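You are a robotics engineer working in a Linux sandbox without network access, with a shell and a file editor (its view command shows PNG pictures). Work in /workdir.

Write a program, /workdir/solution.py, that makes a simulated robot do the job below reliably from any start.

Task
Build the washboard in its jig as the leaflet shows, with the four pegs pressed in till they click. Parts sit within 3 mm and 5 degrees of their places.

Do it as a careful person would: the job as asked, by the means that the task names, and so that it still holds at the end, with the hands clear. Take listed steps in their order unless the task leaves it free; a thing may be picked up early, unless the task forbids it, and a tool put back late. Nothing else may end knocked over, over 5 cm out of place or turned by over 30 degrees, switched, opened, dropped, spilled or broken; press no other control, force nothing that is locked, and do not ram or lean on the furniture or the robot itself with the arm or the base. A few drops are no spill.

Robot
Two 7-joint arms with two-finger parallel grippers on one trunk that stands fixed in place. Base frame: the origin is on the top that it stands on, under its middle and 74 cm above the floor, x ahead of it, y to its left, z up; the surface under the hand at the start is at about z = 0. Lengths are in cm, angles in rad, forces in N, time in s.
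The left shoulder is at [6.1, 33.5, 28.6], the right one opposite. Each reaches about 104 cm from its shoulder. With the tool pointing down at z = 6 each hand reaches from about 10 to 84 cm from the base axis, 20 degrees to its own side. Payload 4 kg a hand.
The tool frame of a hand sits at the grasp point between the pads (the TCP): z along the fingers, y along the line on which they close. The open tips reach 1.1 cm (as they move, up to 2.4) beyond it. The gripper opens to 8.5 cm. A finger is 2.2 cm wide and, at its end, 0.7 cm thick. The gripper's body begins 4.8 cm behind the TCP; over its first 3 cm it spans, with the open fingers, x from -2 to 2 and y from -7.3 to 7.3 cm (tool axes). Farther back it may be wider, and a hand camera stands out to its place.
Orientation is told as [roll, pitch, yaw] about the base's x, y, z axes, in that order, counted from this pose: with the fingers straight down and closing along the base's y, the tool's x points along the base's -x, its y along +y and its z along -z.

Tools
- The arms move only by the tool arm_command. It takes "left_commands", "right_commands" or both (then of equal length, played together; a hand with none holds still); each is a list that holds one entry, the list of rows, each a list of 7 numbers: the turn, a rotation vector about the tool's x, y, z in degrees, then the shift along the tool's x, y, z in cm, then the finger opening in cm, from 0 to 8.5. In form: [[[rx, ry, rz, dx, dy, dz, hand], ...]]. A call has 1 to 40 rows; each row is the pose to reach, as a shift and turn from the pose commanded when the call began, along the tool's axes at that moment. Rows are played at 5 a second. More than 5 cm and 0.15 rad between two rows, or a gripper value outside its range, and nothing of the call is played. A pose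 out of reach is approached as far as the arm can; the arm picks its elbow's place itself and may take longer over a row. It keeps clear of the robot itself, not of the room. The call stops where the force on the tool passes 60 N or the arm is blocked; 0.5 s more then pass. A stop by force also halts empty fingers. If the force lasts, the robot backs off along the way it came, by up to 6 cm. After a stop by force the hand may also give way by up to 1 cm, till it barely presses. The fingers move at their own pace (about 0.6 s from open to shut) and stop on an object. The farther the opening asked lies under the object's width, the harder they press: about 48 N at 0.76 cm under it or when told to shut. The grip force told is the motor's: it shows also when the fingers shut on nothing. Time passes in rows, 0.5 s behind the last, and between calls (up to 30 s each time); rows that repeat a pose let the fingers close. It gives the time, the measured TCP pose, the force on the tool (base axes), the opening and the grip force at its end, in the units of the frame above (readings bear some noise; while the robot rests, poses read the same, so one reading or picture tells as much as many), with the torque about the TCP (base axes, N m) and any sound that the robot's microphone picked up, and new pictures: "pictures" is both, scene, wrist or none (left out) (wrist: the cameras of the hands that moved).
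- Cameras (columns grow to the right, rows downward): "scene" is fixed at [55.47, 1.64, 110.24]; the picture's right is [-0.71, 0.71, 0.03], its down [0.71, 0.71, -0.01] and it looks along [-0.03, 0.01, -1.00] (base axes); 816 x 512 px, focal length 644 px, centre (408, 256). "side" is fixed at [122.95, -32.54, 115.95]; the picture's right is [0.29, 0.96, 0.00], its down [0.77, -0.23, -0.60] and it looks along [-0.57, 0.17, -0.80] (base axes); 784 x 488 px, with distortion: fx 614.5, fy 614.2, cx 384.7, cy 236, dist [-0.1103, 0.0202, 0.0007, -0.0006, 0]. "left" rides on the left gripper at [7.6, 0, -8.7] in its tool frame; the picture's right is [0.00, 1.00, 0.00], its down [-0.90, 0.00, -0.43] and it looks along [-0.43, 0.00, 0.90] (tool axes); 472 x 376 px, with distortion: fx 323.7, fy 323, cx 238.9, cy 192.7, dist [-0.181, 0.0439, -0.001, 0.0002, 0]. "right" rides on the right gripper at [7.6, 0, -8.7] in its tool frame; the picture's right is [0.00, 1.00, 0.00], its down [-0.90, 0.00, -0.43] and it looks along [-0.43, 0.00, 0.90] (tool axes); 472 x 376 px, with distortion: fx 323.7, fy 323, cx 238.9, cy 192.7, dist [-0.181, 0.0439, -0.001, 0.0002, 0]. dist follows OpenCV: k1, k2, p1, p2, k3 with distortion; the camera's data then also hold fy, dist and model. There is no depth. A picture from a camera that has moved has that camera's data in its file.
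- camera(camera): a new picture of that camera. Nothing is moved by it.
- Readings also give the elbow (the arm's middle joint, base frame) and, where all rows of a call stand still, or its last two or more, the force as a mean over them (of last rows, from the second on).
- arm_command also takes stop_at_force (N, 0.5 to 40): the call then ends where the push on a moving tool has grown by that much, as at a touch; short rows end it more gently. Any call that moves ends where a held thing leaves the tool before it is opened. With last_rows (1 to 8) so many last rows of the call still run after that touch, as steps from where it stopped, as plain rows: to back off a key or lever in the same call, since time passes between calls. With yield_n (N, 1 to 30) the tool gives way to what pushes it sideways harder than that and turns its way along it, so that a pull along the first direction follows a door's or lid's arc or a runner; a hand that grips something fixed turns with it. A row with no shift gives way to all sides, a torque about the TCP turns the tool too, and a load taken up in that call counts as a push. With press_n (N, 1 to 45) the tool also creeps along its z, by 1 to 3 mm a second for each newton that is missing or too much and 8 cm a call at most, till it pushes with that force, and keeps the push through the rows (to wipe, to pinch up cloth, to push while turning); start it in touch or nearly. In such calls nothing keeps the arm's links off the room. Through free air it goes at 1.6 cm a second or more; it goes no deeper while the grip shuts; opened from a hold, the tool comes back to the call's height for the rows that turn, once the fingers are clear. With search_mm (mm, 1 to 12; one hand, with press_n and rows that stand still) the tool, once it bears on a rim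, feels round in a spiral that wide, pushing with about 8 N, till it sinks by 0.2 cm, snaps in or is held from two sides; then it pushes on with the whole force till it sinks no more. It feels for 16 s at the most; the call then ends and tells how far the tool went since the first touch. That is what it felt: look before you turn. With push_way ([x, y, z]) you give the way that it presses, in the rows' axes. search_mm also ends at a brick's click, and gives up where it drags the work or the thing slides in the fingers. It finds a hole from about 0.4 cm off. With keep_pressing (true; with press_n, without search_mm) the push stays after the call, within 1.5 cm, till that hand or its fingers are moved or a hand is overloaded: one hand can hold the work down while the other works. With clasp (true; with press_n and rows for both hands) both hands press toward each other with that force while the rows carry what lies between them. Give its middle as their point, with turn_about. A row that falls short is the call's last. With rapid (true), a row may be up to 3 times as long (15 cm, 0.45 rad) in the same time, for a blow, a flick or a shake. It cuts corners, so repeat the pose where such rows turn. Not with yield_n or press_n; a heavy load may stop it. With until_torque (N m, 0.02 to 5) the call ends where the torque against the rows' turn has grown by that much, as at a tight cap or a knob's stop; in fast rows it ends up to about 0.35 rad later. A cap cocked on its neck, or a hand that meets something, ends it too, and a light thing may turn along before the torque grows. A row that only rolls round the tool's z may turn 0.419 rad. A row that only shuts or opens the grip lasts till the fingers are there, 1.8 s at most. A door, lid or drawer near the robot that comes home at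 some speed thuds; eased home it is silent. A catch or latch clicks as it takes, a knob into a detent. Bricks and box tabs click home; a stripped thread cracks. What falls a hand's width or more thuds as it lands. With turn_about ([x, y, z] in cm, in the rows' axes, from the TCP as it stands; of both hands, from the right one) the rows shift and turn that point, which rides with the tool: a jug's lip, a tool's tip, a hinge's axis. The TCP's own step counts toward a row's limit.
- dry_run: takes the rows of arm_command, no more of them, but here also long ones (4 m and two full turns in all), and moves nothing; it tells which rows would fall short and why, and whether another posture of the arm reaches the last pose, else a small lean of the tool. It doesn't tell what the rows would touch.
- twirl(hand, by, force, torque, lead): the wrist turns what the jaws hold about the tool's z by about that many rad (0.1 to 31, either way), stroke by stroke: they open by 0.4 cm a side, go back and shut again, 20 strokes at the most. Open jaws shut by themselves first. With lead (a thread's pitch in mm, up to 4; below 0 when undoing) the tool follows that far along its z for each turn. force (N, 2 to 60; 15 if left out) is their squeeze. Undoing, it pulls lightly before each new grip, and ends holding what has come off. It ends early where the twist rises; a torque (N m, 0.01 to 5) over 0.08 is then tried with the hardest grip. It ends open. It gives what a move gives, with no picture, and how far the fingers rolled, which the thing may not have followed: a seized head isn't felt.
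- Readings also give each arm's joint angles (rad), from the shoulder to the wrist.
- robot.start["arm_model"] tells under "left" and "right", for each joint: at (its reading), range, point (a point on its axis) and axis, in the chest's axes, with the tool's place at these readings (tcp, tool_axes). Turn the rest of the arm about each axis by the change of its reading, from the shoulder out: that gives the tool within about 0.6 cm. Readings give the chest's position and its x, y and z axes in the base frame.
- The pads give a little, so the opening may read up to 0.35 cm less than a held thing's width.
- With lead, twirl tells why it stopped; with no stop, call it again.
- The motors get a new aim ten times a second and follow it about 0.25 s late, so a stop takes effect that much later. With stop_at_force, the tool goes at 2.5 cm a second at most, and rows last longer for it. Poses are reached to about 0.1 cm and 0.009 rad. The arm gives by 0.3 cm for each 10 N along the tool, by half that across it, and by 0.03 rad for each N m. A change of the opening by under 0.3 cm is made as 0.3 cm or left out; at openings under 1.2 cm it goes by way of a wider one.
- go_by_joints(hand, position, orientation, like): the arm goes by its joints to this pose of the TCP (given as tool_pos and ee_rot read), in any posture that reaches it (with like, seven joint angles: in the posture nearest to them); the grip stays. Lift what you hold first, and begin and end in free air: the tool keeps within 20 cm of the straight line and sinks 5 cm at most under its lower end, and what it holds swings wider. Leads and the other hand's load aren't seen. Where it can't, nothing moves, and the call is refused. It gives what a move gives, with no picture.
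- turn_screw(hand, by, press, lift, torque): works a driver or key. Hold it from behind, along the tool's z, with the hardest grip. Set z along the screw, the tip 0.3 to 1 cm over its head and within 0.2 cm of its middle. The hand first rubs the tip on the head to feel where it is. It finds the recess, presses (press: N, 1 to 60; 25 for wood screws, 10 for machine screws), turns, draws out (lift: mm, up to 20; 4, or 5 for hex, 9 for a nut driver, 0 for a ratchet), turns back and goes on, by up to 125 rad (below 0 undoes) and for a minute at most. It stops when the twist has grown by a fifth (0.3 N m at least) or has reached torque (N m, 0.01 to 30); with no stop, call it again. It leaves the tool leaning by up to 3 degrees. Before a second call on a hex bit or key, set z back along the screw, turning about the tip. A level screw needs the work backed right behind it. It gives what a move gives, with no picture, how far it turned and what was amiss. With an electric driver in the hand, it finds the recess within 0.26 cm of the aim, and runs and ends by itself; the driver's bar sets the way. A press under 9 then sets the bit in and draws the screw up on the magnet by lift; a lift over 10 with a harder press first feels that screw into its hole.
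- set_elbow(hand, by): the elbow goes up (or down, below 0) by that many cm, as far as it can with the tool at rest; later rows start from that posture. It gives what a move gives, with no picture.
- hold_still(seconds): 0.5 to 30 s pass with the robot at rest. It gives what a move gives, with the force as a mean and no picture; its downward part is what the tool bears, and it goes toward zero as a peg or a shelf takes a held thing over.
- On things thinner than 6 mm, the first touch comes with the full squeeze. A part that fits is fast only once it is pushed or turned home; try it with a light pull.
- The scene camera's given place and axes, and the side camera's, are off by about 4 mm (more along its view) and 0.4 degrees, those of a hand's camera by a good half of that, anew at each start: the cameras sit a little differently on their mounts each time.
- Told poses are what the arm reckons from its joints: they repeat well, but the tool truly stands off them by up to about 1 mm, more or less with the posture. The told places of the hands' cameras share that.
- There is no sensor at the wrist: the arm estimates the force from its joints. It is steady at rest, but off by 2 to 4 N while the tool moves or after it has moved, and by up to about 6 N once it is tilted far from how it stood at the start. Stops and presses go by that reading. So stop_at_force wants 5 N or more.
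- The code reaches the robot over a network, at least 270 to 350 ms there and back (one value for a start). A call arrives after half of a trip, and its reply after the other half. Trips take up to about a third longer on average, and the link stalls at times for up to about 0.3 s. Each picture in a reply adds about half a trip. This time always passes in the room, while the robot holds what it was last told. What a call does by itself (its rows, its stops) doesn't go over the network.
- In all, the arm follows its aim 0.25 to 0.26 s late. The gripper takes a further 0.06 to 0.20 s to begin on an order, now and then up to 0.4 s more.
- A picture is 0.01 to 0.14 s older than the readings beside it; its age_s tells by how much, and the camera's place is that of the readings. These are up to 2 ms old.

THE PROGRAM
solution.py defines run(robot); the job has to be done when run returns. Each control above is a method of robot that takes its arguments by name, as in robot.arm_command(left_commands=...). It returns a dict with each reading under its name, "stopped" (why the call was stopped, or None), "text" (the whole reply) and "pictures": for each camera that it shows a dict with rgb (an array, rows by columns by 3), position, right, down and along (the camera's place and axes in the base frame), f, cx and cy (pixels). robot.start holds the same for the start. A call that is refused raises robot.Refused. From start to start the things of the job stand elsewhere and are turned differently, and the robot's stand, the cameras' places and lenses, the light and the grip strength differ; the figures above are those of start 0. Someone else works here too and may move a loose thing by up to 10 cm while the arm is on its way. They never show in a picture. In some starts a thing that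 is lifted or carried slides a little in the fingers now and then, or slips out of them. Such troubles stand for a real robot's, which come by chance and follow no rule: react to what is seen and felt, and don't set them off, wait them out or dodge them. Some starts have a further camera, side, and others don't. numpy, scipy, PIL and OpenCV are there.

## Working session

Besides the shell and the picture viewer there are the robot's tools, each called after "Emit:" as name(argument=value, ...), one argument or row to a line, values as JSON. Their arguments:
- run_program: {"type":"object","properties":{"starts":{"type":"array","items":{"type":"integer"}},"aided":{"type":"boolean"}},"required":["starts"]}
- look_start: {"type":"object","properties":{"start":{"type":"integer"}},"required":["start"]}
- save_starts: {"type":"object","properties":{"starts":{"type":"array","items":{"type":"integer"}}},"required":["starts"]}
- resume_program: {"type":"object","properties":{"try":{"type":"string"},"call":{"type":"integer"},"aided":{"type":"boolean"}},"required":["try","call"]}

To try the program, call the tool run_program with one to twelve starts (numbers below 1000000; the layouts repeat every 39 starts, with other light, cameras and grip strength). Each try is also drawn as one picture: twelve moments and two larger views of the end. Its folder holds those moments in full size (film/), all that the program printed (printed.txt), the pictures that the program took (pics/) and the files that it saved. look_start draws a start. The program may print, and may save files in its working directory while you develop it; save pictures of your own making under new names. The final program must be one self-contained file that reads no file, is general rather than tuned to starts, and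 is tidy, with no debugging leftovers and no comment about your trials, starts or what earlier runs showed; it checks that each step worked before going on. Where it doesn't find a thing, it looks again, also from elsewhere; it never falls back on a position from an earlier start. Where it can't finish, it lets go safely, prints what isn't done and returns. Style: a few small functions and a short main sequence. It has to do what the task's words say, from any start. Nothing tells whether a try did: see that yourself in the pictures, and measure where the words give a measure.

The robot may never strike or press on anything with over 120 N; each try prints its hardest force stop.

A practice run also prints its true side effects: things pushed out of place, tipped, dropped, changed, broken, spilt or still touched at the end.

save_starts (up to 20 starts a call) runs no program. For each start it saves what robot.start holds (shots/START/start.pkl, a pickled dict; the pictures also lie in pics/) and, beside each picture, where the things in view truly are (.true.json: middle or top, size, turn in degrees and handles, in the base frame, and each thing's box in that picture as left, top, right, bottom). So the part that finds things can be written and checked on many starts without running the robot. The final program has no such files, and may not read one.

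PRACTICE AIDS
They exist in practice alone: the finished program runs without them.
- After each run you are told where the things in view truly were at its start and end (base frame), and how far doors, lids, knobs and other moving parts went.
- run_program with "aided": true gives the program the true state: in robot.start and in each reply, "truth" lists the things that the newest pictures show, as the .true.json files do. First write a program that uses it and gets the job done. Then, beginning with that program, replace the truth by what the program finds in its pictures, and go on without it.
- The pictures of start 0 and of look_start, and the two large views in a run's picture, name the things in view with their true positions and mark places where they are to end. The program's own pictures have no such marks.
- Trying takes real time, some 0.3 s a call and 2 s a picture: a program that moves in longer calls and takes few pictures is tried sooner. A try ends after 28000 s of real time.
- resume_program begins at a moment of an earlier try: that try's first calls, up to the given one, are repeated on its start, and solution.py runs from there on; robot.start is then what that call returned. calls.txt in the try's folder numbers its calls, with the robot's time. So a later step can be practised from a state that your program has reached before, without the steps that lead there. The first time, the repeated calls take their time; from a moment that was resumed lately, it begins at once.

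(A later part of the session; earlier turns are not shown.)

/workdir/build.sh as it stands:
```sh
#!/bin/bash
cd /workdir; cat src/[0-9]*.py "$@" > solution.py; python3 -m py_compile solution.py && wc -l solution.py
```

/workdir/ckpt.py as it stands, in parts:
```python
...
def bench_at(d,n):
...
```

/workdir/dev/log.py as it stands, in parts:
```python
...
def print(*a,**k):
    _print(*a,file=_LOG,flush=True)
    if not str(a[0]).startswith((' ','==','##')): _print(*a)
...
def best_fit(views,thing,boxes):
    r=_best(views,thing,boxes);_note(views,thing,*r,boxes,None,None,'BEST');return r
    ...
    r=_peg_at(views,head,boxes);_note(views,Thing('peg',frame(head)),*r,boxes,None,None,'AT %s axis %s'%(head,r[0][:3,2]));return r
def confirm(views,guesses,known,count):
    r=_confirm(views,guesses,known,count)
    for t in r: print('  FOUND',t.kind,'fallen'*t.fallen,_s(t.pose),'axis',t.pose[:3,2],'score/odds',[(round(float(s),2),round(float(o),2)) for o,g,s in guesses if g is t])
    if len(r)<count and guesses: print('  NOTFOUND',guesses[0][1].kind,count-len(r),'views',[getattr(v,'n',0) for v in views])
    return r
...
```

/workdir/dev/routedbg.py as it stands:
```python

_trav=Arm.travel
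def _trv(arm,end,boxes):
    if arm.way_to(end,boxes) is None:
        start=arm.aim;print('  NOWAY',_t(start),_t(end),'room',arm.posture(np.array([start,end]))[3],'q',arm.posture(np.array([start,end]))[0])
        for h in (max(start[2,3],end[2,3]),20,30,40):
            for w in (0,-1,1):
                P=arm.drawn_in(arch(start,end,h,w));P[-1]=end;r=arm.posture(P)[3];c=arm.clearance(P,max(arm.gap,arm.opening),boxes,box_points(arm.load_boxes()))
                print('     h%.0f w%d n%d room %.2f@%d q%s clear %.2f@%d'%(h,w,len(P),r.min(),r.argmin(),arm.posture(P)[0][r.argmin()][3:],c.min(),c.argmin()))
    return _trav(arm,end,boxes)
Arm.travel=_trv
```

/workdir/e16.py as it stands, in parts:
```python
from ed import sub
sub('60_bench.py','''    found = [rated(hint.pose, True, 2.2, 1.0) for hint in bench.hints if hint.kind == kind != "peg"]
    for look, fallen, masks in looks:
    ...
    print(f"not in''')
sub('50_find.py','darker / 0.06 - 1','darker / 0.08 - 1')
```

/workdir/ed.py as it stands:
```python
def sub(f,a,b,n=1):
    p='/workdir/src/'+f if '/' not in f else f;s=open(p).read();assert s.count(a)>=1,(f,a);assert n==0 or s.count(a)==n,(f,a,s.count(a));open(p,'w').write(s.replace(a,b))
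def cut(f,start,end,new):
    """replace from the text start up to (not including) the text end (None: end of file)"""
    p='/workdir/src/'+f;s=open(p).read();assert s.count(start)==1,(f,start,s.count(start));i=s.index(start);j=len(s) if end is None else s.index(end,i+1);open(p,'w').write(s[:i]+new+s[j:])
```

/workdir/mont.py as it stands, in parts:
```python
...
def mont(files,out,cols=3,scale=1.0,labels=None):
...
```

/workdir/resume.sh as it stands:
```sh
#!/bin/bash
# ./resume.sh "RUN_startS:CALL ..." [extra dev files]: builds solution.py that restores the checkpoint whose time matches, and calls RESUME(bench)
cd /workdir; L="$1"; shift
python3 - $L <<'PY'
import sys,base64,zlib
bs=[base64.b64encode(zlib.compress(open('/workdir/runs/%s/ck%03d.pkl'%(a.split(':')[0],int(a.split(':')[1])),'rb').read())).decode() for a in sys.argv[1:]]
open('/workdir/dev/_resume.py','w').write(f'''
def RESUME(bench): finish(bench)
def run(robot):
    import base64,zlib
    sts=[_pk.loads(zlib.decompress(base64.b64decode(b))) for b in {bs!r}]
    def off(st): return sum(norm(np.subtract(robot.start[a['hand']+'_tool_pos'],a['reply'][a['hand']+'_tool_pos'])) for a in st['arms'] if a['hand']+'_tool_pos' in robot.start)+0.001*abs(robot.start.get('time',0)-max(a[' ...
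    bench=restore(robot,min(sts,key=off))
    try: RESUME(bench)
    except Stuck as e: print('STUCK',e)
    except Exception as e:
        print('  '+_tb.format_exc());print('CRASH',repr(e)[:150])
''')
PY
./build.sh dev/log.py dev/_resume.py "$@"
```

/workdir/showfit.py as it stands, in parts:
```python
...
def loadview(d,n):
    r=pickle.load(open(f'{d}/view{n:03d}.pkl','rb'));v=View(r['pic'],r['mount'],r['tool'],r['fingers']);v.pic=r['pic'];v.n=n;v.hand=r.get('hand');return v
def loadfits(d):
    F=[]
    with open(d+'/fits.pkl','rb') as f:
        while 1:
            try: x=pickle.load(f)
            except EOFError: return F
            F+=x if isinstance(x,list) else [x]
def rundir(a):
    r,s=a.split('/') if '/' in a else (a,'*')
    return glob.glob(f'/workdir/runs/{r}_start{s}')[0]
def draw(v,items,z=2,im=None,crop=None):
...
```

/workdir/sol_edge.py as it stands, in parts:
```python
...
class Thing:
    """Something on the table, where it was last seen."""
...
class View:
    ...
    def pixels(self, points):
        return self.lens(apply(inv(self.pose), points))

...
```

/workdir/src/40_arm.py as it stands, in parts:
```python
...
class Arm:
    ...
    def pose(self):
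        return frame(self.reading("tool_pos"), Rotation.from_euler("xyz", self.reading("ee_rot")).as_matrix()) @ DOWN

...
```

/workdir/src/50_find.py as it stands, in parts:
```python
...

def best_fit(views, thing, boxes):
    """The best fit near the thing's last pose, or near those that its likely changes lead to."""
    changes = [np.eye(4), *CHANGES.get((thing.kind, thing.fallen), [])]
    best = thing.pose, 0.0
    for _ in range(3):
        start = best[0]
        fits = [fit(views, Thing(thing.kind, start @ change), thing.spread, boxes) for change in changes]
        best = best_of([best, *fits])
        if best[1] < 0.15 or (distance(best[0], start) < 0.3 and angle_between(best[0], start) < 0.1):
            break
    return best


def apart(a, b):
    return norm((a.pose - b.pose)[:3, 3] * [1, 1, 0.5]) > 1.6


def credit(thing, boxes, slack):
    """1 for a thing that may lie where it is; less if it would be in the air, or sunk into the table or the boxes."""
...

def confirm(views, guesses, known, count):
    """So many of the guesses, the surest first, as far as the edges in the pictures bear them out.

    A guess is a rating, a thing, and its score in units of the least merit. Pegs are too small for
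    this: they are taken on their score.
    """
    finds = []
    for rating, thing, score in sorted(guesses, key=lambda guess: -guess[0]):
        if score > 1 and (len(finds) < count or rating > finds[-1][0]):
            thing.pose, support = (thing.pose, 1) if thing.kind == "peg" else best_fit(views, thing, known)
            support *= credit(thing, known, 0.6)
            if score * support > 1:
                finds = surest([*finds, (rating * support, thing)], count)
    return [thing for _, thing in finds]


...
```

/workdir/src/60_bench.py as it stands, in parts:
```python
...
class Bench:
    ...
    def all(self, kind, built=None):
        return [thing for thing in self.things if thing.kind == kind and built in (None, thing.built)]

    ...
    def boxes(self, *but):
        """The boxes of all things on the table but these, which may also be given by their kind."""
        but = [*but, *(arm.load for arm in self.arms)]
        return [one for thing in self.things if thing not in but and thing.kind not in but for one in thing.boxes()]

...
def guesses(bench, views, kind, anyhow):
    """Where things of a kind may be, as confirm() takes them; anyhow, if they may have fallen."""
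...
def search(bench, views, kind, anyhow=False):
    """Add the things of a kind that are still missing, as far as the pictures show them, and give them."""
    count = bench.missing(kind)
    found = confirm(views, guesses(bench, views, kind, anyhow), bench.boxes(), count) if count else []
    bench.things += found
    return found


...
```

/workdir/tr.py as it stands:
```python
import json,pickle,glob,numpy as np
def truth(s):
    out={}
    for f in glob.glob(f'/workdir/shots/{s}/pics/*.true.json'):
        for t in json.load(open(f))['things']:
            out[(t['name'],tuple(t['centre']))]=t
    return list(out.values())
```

View /workdir/runs/042_start217/film.png

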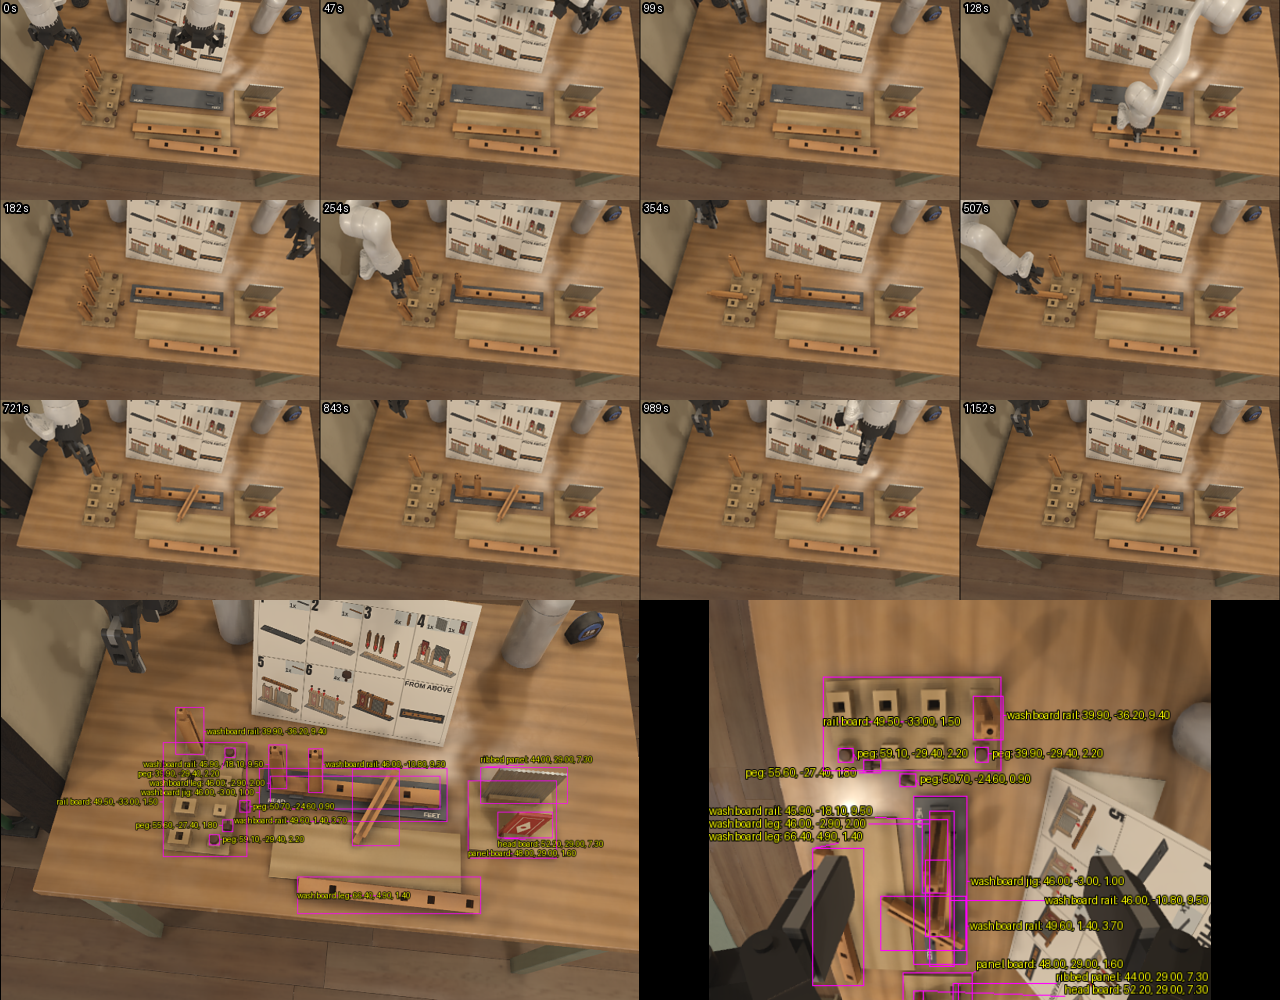

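```bash
cd /workdir && cat > e16c.py <<'EOF'
from ed import sub
sub('50_find.py','''def confirm(views, guesses, known, count):
    """So many of the guesses, the surest first, as far as the edges in the pictures bear them out.
''','''def confirm(views, guesses, known, boxes, count):
    """So many of the guesses, the surest first, as far as the edges in the pictures bear them out and they are new.
''')
sub('50_find.py','''best_fit(views, thing, known)
            support *= credit(thing, known, 0.6)
''','''best_fit(views, thing, boxes)
            support *= credit(thing, boxes, 0.6) * all(apart(thing, other) for other in known)
''')
sub('60_bench.py','''guesses(bench, views, kind, anyhow), bench.boxes(), count)''','''guesses(bench, views, kind, anyhow), bench.all(kind), bench.boxes(), count)''')
EOF
python e16c.py; sed -i 's/^def confirm(views,guesses,known,count):/def confirm(views,guesses,known,boxes,count):/; s/r=_confirm(views,guesses,known,count)/r=_confirm(views,guesses,known,boxes,count)/' dev/log.py; ./build.sh; awk 'length>120' solution.py; cat offline.py; ls t_*.py; cat t_pegfar.py | head -30
```

```text
1997 solution.py
"""dev helpers: the program's code in a namespace + fake robot from saved starts"""
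import sys,pickle,numpy as np,cv2,glob,os,time
exec(''.join(open(f).read() for f in sorted(glob.glob('/workdir/src/[0-9]*.py'))))
from tr import truth
from mont import mont
np.set_printoptions(precision=2,suppress=True,linewidth=200)
class Fake:
    Refused=Exception
    def __init__(s,n): s.start=pickle.load(open(f'/workdir/shots/{n%39}/start.pkl','rb'))
NAMES={'washboard jig':'jig','washboard leg':'leg','washboard rail':'rail','washboard leaflet':'leaflet','rail board':'rail tray','leg board':'leg tray'}
def true_poses(s):
    out=[]
    for t in truth(s%39):
        k=NAMES.get(t['name'],t['name']);c=list(t['centre'])
        if k in('jig','leaflet','rail tray','leg tray','panel board','pen pot'): c[2]=0
        out.append((k,level(*c,np.radians(t['yaw'])),t))
    return out
def bgr(im): return np.clip(im,0,255).astype(np.uint8)[:,:,::-1].copy()
def survey_views(d,tag='survey',mounts=None):
    V=[]
    for r in pickle.load(open(d+'/survey.pkl','rb')):
        if tag in (None,r['tag']):
            v=View(r['pic'],mounts[r['hand']] if mounts else np.eye(4),r['tool'],placed(r['tool'],finger_boxes(r['gap'])));v.hand=r['hand'];v.pic=r['pic'];V.append(v)
    return V
def calib(views,things,others=[],verbose=False):
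    x=np.zeros(6+3*len(things))
    def poses(x): return [t.pose@level(*x[6+3*k:8+3*k],0,x[8+3*k]) for k,t in enumerate(things)]
    for reaches in ((6,4),(3,2),(2,2)):
        P=poses(x)
        for v in views: v.pose=v.told@twist(x[:6])
        items=[(v,k,sighting(v,t,P[k],[b for o in things+others if o is not t for b in o.boxes()])) for v in views for k,t in enumerate(things)]
        items=[i for i in items if len(i[2][1])>10]
        def pf(x):
            M=twist(x[:6]);P=poses(x)
            return [inv(v.told@M)@P[k] for v,k,_ in items]
        x,sup=align([i[2] for i in items],pf,[.25]*3+[.005]*3+[.3,.3,.03]*len(things),x,reaches)
    return x,sup
t_204.py
t_205.py
t_205b.py
t_92.py
t_board.py
t_built.py
t_chg.py
t_ck.py
t_cue.py
t_depth.py
t_edge.py
t_edge2.py
t_fall.py
t_fallviews.py
t_find.py
t_first.py
t_guess.py
t_headplan.py
t_hole.py
t_inhand.py
t_leaf.py
t_off.py
t_pads.py
t_peg.py
t_peg2.py
t_peg3.py
t_peg4.py
t_peg5.py
t_pegcheck.py
t_pegchroma.py
t_pegcmp.py
t_pegcol.py
t_pegfar.py
t_pegnear.py
t_pegnear2.py
t_pegnear3.py
t_pegplan.py
t_pegre.py
t_pegset.py
t_pegshape.py
t_pegshow.py
t_pegtint.py
t_pegviews.py
t_probe.py
t_scan.py
t_sits.py
t_slide2.py
t_slide3.py
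t_slide4.py
t_slide5.py
t_slide6.py
t_slide7.py
t_slide8.py
t_slide9.py
t_slides.py
t_spots.py
t_stock.py
t_survey.py
t_tilt.py
t_vis.py
t_wall.py
t_x.py
"""far peg search on the first peg survey of logged runs"""
from ckpt import *
from multiprocessing import Pool
def job(d):
    L=open(d+'/log.txt').read().split('\n');i=next((i for i,l in enumerate(L) if 'FOUND peg' in l),None)
    if i is None: return None
    j=max(k for k in range(i) if L[k].startswith('#### survey'));ck=int(L[j-1].split()[2])
    V=max((eval(x[1]) for l in L[j:i] if (x:=re.search(r'views \[([\d, ]+)\]',l))),key=len)
    b=bench_at(d,ck);views=[loadview(d,n) for n in V];s=int(d.split('start')[1]);T=[np.array(t['centre']) for t in truth(s%39) if t['name']=='peg']
    if len(b.refuted)==4: b.refuted*=2
    G=surest(guesses(b,views,'peg',True),12)
    tr=[max([g[0] for g in G if norm((head_of(g[1].pose)-t)[:2])<1.6],default=0) for t in T]
    fa=[(g[0],*g[1].pose[:3,3]) for g in G if min(norm((head_of(g[1].pose)-t)[:2]) for t in T)>=1.6]
    return '%s true %s false %s'%(d[5:],np.sort(tr),['%.1f(%3.0f,%3.0f,%.1f)'%f for f in fa[:2]])
if __name__=='__main__':
    with Pool(2) as P:
        for r in P.map(job,sorted(sum((glob.glob('runs/%s_start*'%a) for a in sys.argv[1:]),[]))):
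            if r: print(r)
```

```bash
cd /workdir && cat ckpt.py; cat > t_217.py <<'EOF'
from ckpt import *
d='runs/042_start217'
b=bench_at(d,271);views=[loadview(d,n) for n in range(80,93)]
print(b.leads,[t.kind for t in b.things])
G=guesses(b,views,'rail',True)
for g in sorted(G,key=lambda g:-g[0]): print('%.2f %.2f'%(g[0],g[2]),g[1].fallen,g[1].pose[:3,3],g[1].pose[:3,2])
r=confirm(views,G,b.all('rail'),b.boxes(),1)
for t in r: print(t.pose[:3,3],t.pose[:3,2],best_fit(views,t,b.boxes())[1])
EOF
OMP_NUM_THREADS=1 python t_217.py
```

```text
"""dev: a Bench from a checkpoint of a logged run"""
from showfit import *
import re
def bench_at(d,n):
    st=pickle.load(open(f'{d}/ck{n:03d}.pkl','rb'));s=int(d.split('start')[1]);b=Bench(Fake(s))
    vars(b).update(st.get('bench',{}))
    for k in('refuted','hints'): setattr(b,k,[Thing(*x) for x in getattr(b,k)])
    for k,x in st['things']:
        t=Thing(k,x['pose']);vars(t).update(x);b.things.append(t)
    for a,x in zip(b.arms,st['arms']):
        vars(a).update(x);a.load=None if x['load'] is None else b.things[x['load']]
    return b
def surveys(d):
    """(checkpoint, first view number) of each survey"""
    L=open(d+'/log.txt').read().split('\n');out=[]
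    for i,l in enumerate(L):
        if l.startswith('#### survey'):
            ck=int(L[i-1].split()[2]);V=[]
            for m in L[i+1:]:
                if m.startswith('####'): break
                x=re.search(r'views \[([\d, ]+)\]',m)
                if x and (v:=eval(x[1])) not in V: V.append(v)
            out.append((ck,V))
    return out
{'ribbed panel': [array([52.18, 29.08,  7.27])], 'rail tray': [array([ 49.57, -36.15,   9.4 ])], 'peg': [array([ 49.61, -32.98,   0.  ])], 'panel tray': [array([43.94, 29.06,  7.29])], 'leg tray': [array([63.56,  1.56,  1.54])], 'rail': [array([55.91,  0.4 , 18.14]), array([ 47.34, -28.95,  28.42])]} ['leg', 'leg', 'jig', 'head board', 'leaflet', 'rail', 'rail', 'rail', 'ribbed panel', 'rail tray', 'panel tray', 'leg tray']
3.05 3.05 True [ 45.67 -24.29   9.3 ] [0. 0. 1.]
2.72 2.72 True [70.58  1.4   1.2 ] [0. 1. 0.]
2.71 2.71 True [70.34 -4.29  1.2 ] [-0. -1.  0.]
2.70 2.70 True [70.25 -2.27  1.2 ] [0. 1. 0.]
2.67 2.67 True [70.58  4.73  1.2 ] [0. 1. 0.]
2.54 2.54 True [70.58  7.73  1.2 ] [0. 1. 0.]
2.49 2.49 True [ 49.01 -38.62  10.4 ] [0. 0. 1.]
2.47 2.47 True [70.58 10.73  1.2 ] [-0. -1.  0.]
2.42 2.42 False [ 45.67 -23.95   9.4 ] [0. 0. 1.]
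2.24 2.24 True [70.25 15.73  1.2 ] [0. 1. 0.]
2.15 2.15 True [70.25 12.73  2.1 ] [0. 1. 0.]
2.08 2.08 True [ 45.01 -38.62  10.4 ] [0. 0. 1.]
1.90 1.90 True [43.91  3.73 10.4 ] [0. 0. 1.]
1.89 1.89 True [46.67 -5.62 11.6 ] [0. 0. 1.]
1.79 1.79 True [ 50.58 -15.27  10.4 ] [0. 0. 1.]
1.77 1.77 True [44.25  1.06 11.6 ] [0. 0. 1.]
1.76 1.76 True [ 44.34 -21.29  11.6 ] [0. 0. 1.]
1.67 1.67 False [ 42.01 -19.29   9.4 ] [0. 0. 1.]
1.61 1.61 False [ 40.67 -34.62   9.4 ] [0. 0. 1.]
1.60 1.60 True [54.25 -0.27  3.2 ] [-0.94  0.34  0.  ]
1.58 2.64 False [43.   35.67  9.4 ] [0. 0. 1.]
1.55 1.55 True [ 42.91 -17.94   4.4 ] [0.17 0.98 0.  ]
1.49 2.48 False [ 11.33 -47.67   9.4 ] [0. 0. 1.]
1.49 1.49 True [51.91  2.06  1.2 ] [ 0.87 -0.5   0.  ]
1.46 1.46 True [ 43.01 -15.62   4.4 ] [0.17 0.98 0.  ]
1.46 1.46 True [ 43.58 -12.94   4.4 ] [0.09 1.   0.  ]
1.45 1.45 False [49.58 -2.6   9.4 ] [0. 0. 1.]
1.41 1.41 True [68.91 13.06  4.4 ] [0. 1. 0.]
1.41 1.41 True [68.91 11.4   4.4 ] [0. 1. 0.]
1.40 1.40 True [49.91  1.73  4.4 ] [-0.94  0.34  0.  ]
1.32 1.32 False [ 48.01 -39.29   9.4 ] [0. 0. 1.]
1.29 1.29 False [67.58 -1.94  9.4 ] [0. 0. 1.]
[49.58  1.48  3.76] [-0.88  0.41  0.25] 0.7098743140350303
```

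```bash
cd /workdir && for s in 213 214 215 216 211 218; do echo "=== $s"; grep -v "^  t" runs/042_start$s/log.txt | grep -B5 "^the peg\|^the rail\|^the leg" | grep -v "^--" | cut -c1-175; done
```

```text
=== 213
    fit#107 peg  views [154] sup 0.95 -> [46.39 -42.22 1.10 | 85.6 -158.3 0.0] delta [-0.06 0.04 0.00 | 0.0 0.0 0.0]
    fit#108 peg INHAND  views [155] sup 0.98 -> [46.48 -42.29 5.18 | 85.5 -158.4 0.2] delta [-0.00 -0.00 0.09 | 0.0 -0.0 0.0]
    SETDOWN peg [60.61 -4.21 2.80 | -89.9 -5.6 5.6]
    fit#109 peg INHAND  views [156] sup 0.97 -> [60.66 -4.20 6.28 | -89.5 -5.7 5.5] delta [-0.00 0.00 0.00 | -0.0 0.2 -0.0]
    fit#110 peg AT [60.55 -3.59  2.66] axis [-0.84 -0.01  0.54] views [157, 158, 159] sup 0.03 -> [62.95 -3.85 1.57 | 85.9 0.5 -157.5] delta [2.40 -0.26 -1.09 | 85.9 0.5 -157.
the peg is not where it was
#### press peg
    settled miss [ 0.01 -0.   -0.03  0.01 -0.   -0.03] feet [46.21 -6.   20.57 46.21 -6.   20.57]
== checkpoint 656 ['peg']
#### start_peg peg
    fit#140 peg AT [ 60.3  -39.35   2.9 ] axis [-0.22 -0.84  0.5 ] views [202, 203, 204] sup 0.09 -> [59.55 -38.86 1.59 | 53.9 41.8 -93.6] delta [-0.75 0.50 -1.31 | 53.9 41.8 
the peg is not where it was
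=== 214
== checkpoint 412 ['ribbed panel']
#### start_peg peg
    fit#97 peg AT [ 52.11 -31.44   1.7 ] axis [ 0.64 -0.77 -0.  ] views [138, 139, 140] sup 0.74 -> [51.90 -31.07 1.72 | 39.3 83.7 -39.3] delta [-0.21 0.37 0.02 | 39.3 83.7 -3
    PICK peg right slant 90 w3.5 [51.90 -31.07 1.72 | 39.3 83.7 -39.3] [51.90 -31.07 3.31 | lean 0.0 0.0 yaw -105.3]
    fit#98 peg  views [141] sup 0.02 -> [51.95 -31.08 1.72 | 39.3 83.6 -39.3] delta [0.05 -0.01 -0.00 | -0.0 -0.0 -0.0]
the peg has moved
    PICK peg right slant 90 w3.5 [36.34 -36.25 0.94 | -90.8 52.3 90.8] [36.11 -35.92 3.05 | lean -7.5 13.0 yaw 175.1]
    fit#113 peg  views [161] sup 0.82 -> [36.34 -36.26 0.94 | -90.9 52.2 90.9] delta [-0.00 -0.01 0.00 | -0.0 -0.0 0.1]
    fit#114 peg INHAND  views [162] sup 0.31 -> [36.43 -36.38 4.94 | -89.4 53.0 92.3] delta [-0.06 0.27 -0.01 | 0.0 -1.7 -0.1]
    fit#115 peg INHAND  views [163] sup 0.37 -> [36.49 -36.42 6.97 | -90.4 52.5 91.1] delta [-0.06 0.27 0.01 | 0.1 -0.4 -0.2]
    fit#116 peg INHAND  views [164] sup 0.36 -> [36.43 -36.40 8.93 | -89.3 53.1 92.5] delta [-0.05 0.27 -0.01 | 0.0 -1.8 -0.1]
the peg did not come up with the hand
    PICK peg right slant 90 w3.5 [36.63 -36.42 0.94 | -97.6 45.4 97.6] [36.69 -36.11 2.98 | lean -9.7 11.5 yaw -174.8]
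    fit#131 peg  views [184] sup 1.00 -> [36.63 -36.37 0.94 | -97.7 45.3 97.7] delta [0.00 0.05 -0.00 | -0.0 -0.0 0.1]
    fit#132 peg INHAND  views [185] sup 0.21 -> [36.74 -36.20 4.80 | -97.6 45.1 97.8] delta [-0.01 -0.00 -0.15 | -0.0 -0.1 0.0]
    fit#133 peg INHAND  views [186] sup 0.18 -> [36.74 -36.20 6.84 | -97.6 45.1 97.7] delta [-0.00 -0.00 -0.11 | -0.0 -0.0 0.0]
    fit#134 peg INHAND  views [187] sup 0.10 -> [36.69 -36.20 8.91 | -97.6 45.1 97.7] delta [-0.00 -0.00 -0.03 | -0.0 -0.0 0.0]
the peg did not come up with the hand
=== 215
    settled miss [ 0.01  0.03 -0.03  0.01  0.03 -0.03] feet [ 45.07 -11.87  20.56  45.07 -11.87  20.56]
== checkpoint 580 ['peg']
#### start_peg peg
    fit#126 peg AT [ 62.19 -28.28   0.8 ] axis [-0.88  0.48  0.  ] views [179, 180, 181] sup 0.63 -> [62.58 -28.65 0.94 | -111.2 28.4 111.2] delta [0.38 -0.36 0.14 | -111.2 28
    fit#127 peg AT [ 62.19 -28.28   0.8 ] axis [-0.88  0.48  0.  ] views [179, 180, 181, 182, 183, 184] sup 0.33 -> [62.55 -28.65 0.94 | -111.2 28.4 111.2] delta [0.36 -0.37 0
the peg is not where it was
=== 216
    fit#31 rail BEST views [50, 51] sup 0.91 -> [46.25 -36.22 9.41 | -0.1 0.2 90.0] delta [0.05 0.01 0.00 | -0.1 -0.2 0.2]
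    PICK rail right slant 0 w3.6 [46.25 -36.22 9.41 | -0.1 0.2 90.0] [46.25 -36.20 14.54 | lean -0.2 0.0 yaw 90.0]
    fit#32 rail  views [52] sup 0.96 -> [46.23 -36.19 9.41 | -0.1 0.2 90.0] delta [-0.01 0.02 0.00 | -0.0 -0.0 0.0]
    fit#33 rail INHAND  views [53] sup 0.87 -> [46.19 -36.17 9.42 | -0.5 -0.2 90.0] delta [0.04 -0.00 0.00 | -0.5 0.0 0.0]
    fit#34 rail INHAND  views [54] sup 0.93 -> [46.15 -36.27 11.39 | 0.2 -0.2 90.0] delta [-0.14 0.00 -2.00 | 0.4 -0.5 -0.0]
the rail did not come up with the hand
    fit#90 leg BEST views [121, 122] sup 0.90 -> [65.13 -2.43 1.85 | 1.2 1.8 93.7] delta [0.01 0.08 0.14 | 3.1 0.2 0.0]
    PICK leg right slant 0 w4.4 [65.13 -2.43 1.85 | 1.2 1.8 93.7] [65.19 -2.42 3.51 | lean -0.5 1.8 yaw 93.7]
    fit#91 leg  views [123] sup 0.94 -> [65.15 -2.45 1.85 | 1.2 1.8 93.8] delta [0.01 -0.02 -0.00 | -0.0 -0.0 0.1]
    fit#92 leg INHAND  views [124] sup 0.91 -> [65.06 -2.46 1.87 | 1.2 1.8 93.8] delta [0.01 0.00 -0.00 | -0.0 0.0 -0.2]
    fit#93 leg INHAND  views [125] sup 0.76 -> [65.04 -2.38 5.70 | 1.4 1.6 93.8] delta [0.06 0.02 -0.12 | -0.0 -0.3 -0.1]
the leg slipped out of the hand
=== 211
#### start_peg peg
    fit#113 peg AT [ 37.14 -23.76   0.8 ] axis [-0.61 -0.79  0.  ] views [162, 163, 164] sup 0.61 -> [37.41 -23.49 0.94 | 95.9 47.2 -95.9] delta [0.27 0.26 0.14 | 95.9 47.2 -9
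    fit#114 peg AT [ 37.14 -23.76   0.8 ] axis [-0.61 -0.79  0.  ] views [162, 163, 164, 165, 166, 167] sup 0.68 -> [37.44 -23.48 0.94 | 95.9 47.3 -95.9] delta [0.29 0.28 0.14
    PICK peg right slant 90 w3.1 [37.44 -23.48 0.94 | 95.9 47.3 -95.9] [37.58 -24.16 2.92 | lean 9.1 11.9 yaw 52.5]
    fit#115 peg  views [168] sup 0.00 -> [37.44 -23.48 0.94 | 95.9 47.3 -95.9] delta [0.00 -0.00 -0.00 | -0.0 0.0 -0.0]
the peg has moved
=== 218
== checkpoint 550 ['peg']
#### start_peg peg
    fit#117 peg AT [ 50.25 -24.1    1.7 ] axis [-0.36  0.93 -0.  ] views [169, 170, 171] sup 0.82 -> [50.58 -24.47 1.72 | -84.6 57.9 84.6] delta [0.33 -0.37 0.02 | -84.6 57.9 
    PICK peg right slant 90 w3.5 [50.58 -24.47 1.72 | -84.6 57.9 84.6] [51.38 -24.16 3.60 | lean -5.4 14.0 yaw -158.8]
    fit#118 peg  views [172] sup 0.12 -> [50.83 -24.88 1.72 | -84.7 57.8 84.7] delta [0.26 -0.41 -0.00 | 0.0 0.0 0.2]
the peg has moved
```

```bash
cd /workdir && cat > t_show.py <<'EOF'
from showfit import *
ims=[];L=[]
for a in sys.argv[3:]:
    r,f=a.split(':');d=rundir(r);F=loadfits(d);f=F[int(f)-1]
    for n in f['views']:
        v=loadview(d,n);z=float(sys.argv[1]);h=int(sys.argv[2])//2
        im=draw(v,[(Thing(f['kind'],f['pose']),f['pose'],f['boxes'])],z)
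        c=np.clip((v.pixels(f['pose'][:3,3][None])[0]*z).astype(int),h,np.array(im.shape[1::-1])-h)
        ims.append(im[c[1]-h:c[1]+h,c[0]-h:c[0]+h]);L.append(a[4:]+' v%d'%n)
mont(ims,'/workdir/v/a.png',min(len(ims),1560//ims[0].shape[1]),1,L)
EOF
OMP_NUM_THREADS=1 python t_show.py 2 256 042/215:127 042/214:113 042/214:114 042/214:116 042/214:131 042/214:132 042/214:134 042/211:115 042/214:98 042/218:118 042/213:140
```

```text
(no output)
```

View /workdir/v/a.png

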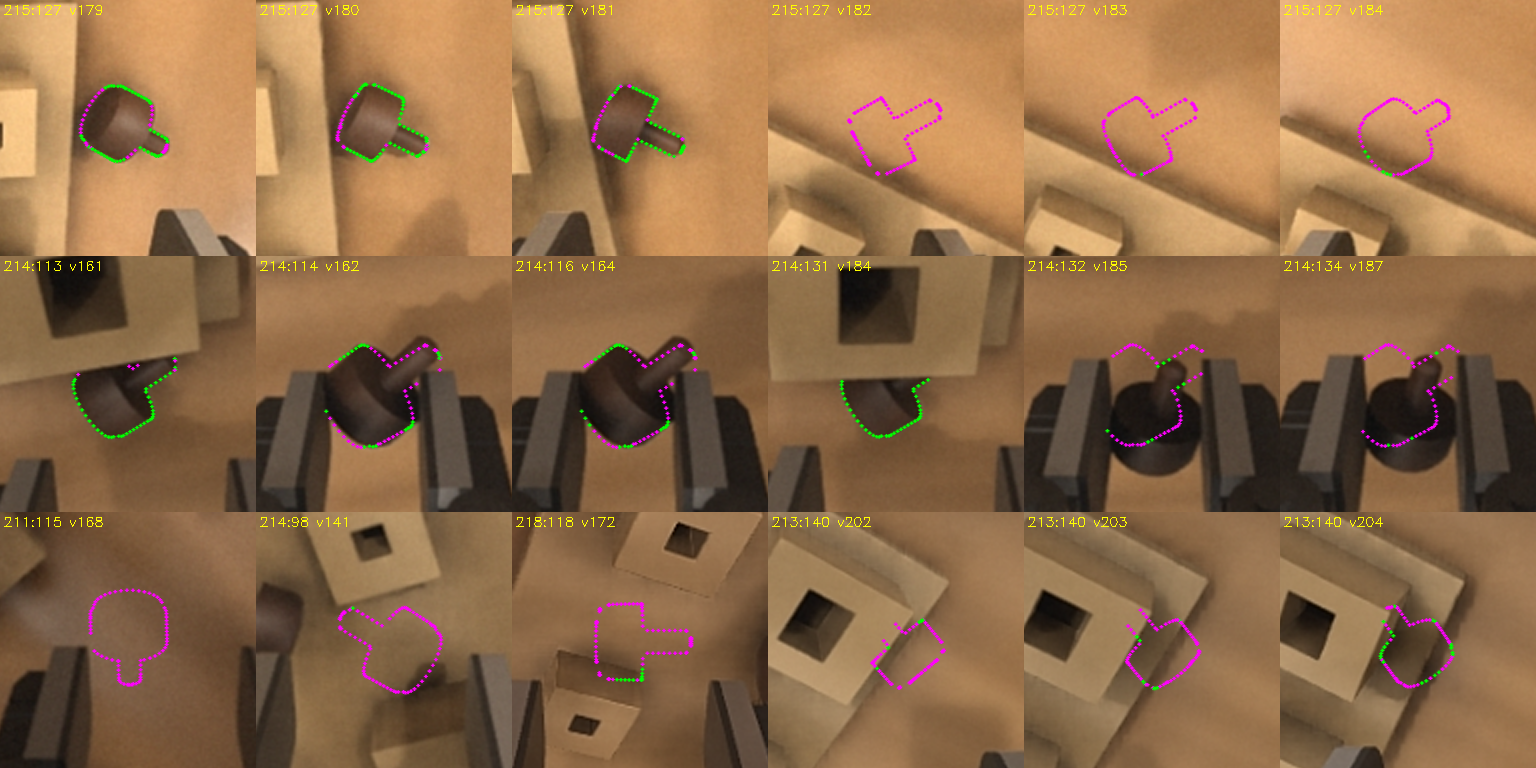

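```bash
cd /workdir && ./resume.sh "042_start217:271"
```

```text
2154 solution.py
```

Emit:
resume_program(
  try="042_start217",
  call=271,
)

```text
start 217: the program ran to its end; ended at 2019 s after 721 calls; force stops 0; side effects: none; picture: runs/043_start217/film.png
truly, at the start (base frame, cm): washboard jig middle [46.0, -3.0, 1.0], turned 90.0 degrees; washboard leg middle [66.4, 4.9, 1.4], turned -91.0 degrees; washboard leg middle [60.7, -2.0, 1.8], turned -89.0 degrees; washboard rail middle [59.1, -36.2, 9.4], turned 90.0 degrees; washboard rail middle [52.7, -36.2, 9.4], turned 90.0 degrees; washboard rail middle [46.3, -36.2, 9.4], turned 90.0 degrees; washboard rail middle [39.9, -36.2, 9.4], turned 90.0 degrees; head board middle [52.2, 29.0, 7.3], turned 90.0 degrees; ribbed panel middle [44.0, 29.0, 7.3], turned 90.0 degrees; peg middle [59.1, -29.4, 2.2], turned 90.0 degrees; peg middle [55.6, -26.9, 1.8], turned -4.0 degrees; peg middle [50.7, -24.6, 0.9], turned 64.0 degrees; peg middle [39.9, -29.4, 2.2], turned 90.0 degrees; rail board middle [49.5, -33.0, 1.5], turned 90.0 degrees; washboard leaflet middle [21.5, -4.8, 13.3], turned 85.0 degrees; leg board middle [58.8, 0.4, 0.4], turned 91.0 degrees
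truly, at the end (base frame, cm): washboard jig middle [46.0, -3.0, 1.0], turned 90.0 degrees; washboard leg middle [46.1, -2.8, 17.0], turned 90.0 degrees; washboard leg middle [46.0, -2.9, 2.0], turned 90.0 degrees; washboard rail middle [46.1, -10.8, 9.5], turned -90.0 degrees; washboard rail middle [46.0, -18.1, 9.5], turned -90.0 degrees; washboard rail middle [46.1, -5.8, 9.5], turned 90.0 degrees; washboard rail middle [46.1, 7.7, 9.5], turned -90.0 degrees; head board middle [46.1, -14.4, 9.5], turned 89.0 degrees; ribbed panel middle [46.1, 1.0, 9.5], turned 90.0 degrees; peg middle [46.1, -10.9, 18.0], turned -43.0 degrees; peg middle [46.1, -5.8, 18.0], turned 154.0 degrees; peg middle [46.1, 7.7, 18.0], turned -116.0 degrees; peg middle [46.0, -18.1, 18.0], turned -33.0 degrees; rail board middle [49.4, -33.0, 1.5], turned 90.0 degrees; panel board middle [48.0, 29.0, 1.6], turned 90.0 degrees
the head board slipped out of the hand
the washboard is built
```

```bash
cd /workdir && rm -rf src_good5 && cp -r src src_good5 && ./build.sh && cp solution.py sol_good5.py && awk 'length>120' solution.py | wc -l; grep -n "DEV\|pickle\|open(\|truth" solution.py; python -m pyflakes solution.py 2>&1 | head; OMP_NUM_THREADS=1 timeout 400 python smoke.py 3 21 2>&1 | grep -v Gimbal; grep -v "^  t" runs/043_start217/log.txt | grep "PICK\|FOUND\|DRAG\|SETDOWN\|HOLE\|^the" | cut -c1-150
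```

```text
1997 solution.py
0
python3.13: No module named pyflakes
3: t1111 n613 cpu51 rle rra rra rra rra lhe lri lle rpe90 down lpe75 rpe90 down rpe75 lpe90 down lpe75 lpe0 | OK
21: t1078 n593 cpu25 lle rra rra rra rra lhe lri rle rpe75 down lpe75 rpe90 down lpe75 rpe75 rpe0 | OK
  FOUND rail fallen [49.58 1.47 3.76 | -98.5 28.1 130.2] axis [-0.88  0.41  0.25] score/odds [(2.07, 2.07)]
    HOLE -0.52
    HOLE 0.75
    PICK rail right slant 45 w3.6 [49.52 1.51 3.81 | -97.9 28.1 130.3] [44.98 3.79 6.18 | lean -17.5 -25.4 yaw -21.8]
    PICK rail right slant 0 w3.6 [40.00 -36.12 9.40 | 0.1 -0.1 89.9] [40.00 -36.13 14.53 | lean 0.1 0.0 yaw 89.9]
    PICK head board left slant 0 w1.8 [52.20 29.04 7.26 | 1.9 1.7 89.4] [52.41 29.02 12.69 | lean 0.2 2.3 yaw 89.4]
the head board slipped out of the hand
  NOTFOUND head board 1 views [57, 58, 59, 60, 61, 62, 63, 64, 65, 66, 67, 68, 69]
  FOUND head board fallen [35.34 -12.37 1.98 | 79.1 75.5 57.4] axis [ 0.97 -0.09 -0.22] score/odds [(2.07, 2.07)]
    PICK head board left slant 90 w7.1 [35.32 -12.43 1.81 | 81.1 74.0 59.4] [35.52 -12.45 2.73 | lean 1.1 12.4 yaw -5.3]
    PICK ribbed panel left slant 0 w1.8 [44.00 29.07 7.31 | 0.1 0.1 90.0] [44.01 29.07 12.74 | lean -0.0 0.1 yaw 90.0]
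    PICK leg left slant 29 w4.4 [66.39 4.99 1.48 | -14.9 14.9 -89.6] [67.05 6.07 3.35 | lean -29.1 17.6 yaw 94.4]
  FOUND peg fallen [39.94 -29.31 2.30 | 0.0 0.0 0.0] axis [0. 0. 1.] score/odds [(3.26, 3.26)]
  FOUND peg fallen [58.94 -29.31 2.30 | 0.0 0.0 0.0] axis [0. 0. 1.] score/odds [(2.92, 2.92)]
  FOUND peg fallen [55.94 -27.31 1.10 | 0.0 0.0 0.0] axis [0. 0. 1.] score/odds [(2.68, 2.68)]
  FOUND peg fallen [50.94 -24.98 0.20 | 0.0 0.0 0.0] axis [0. 0. 1.] score/odds [(2.6, 2.6)]
    PICK peg right slant 0 w3.1 [39.90 -29.27 2.20 | 0.0 0.0 -25.6] [39.90 -29.27 4.70 | lean 0.0 0.0 yaw -115.6]
    PICK peg right slant 0 w3.1 [59.14 -29.30 2.20 | 0.0 0.0 -63.2] [59.14 -29.30 4.70 | lean 0.0 0.0 yaw -108.2]
    PICK peg right slant 75 w3.1 [55.56 -27.25 1.74 | -0.2 90.0 0.2] [56.88 -27.24 3.63 | lean -0.1 15.0 yaw -179.8]
    PICK peg right slant 75 w2.2 [50.79 -24.60 0.94 | 20.3 88.3 -20.3] [51.31 -24.23 3.02 | lean -6.5 20.1 yaw 152.1]
    SETDOWN peg [58.75 0.42 1.75 | 75.2 58.6 -57.5]
    PICK peg right slant 75 w3.1 [59.00 0.56 1.74 | 68.7 69.6 -68.7] [59.02 -0.75 3.63 | lean 15.0 0.2 yaw 90.7]
the washboard is built
```

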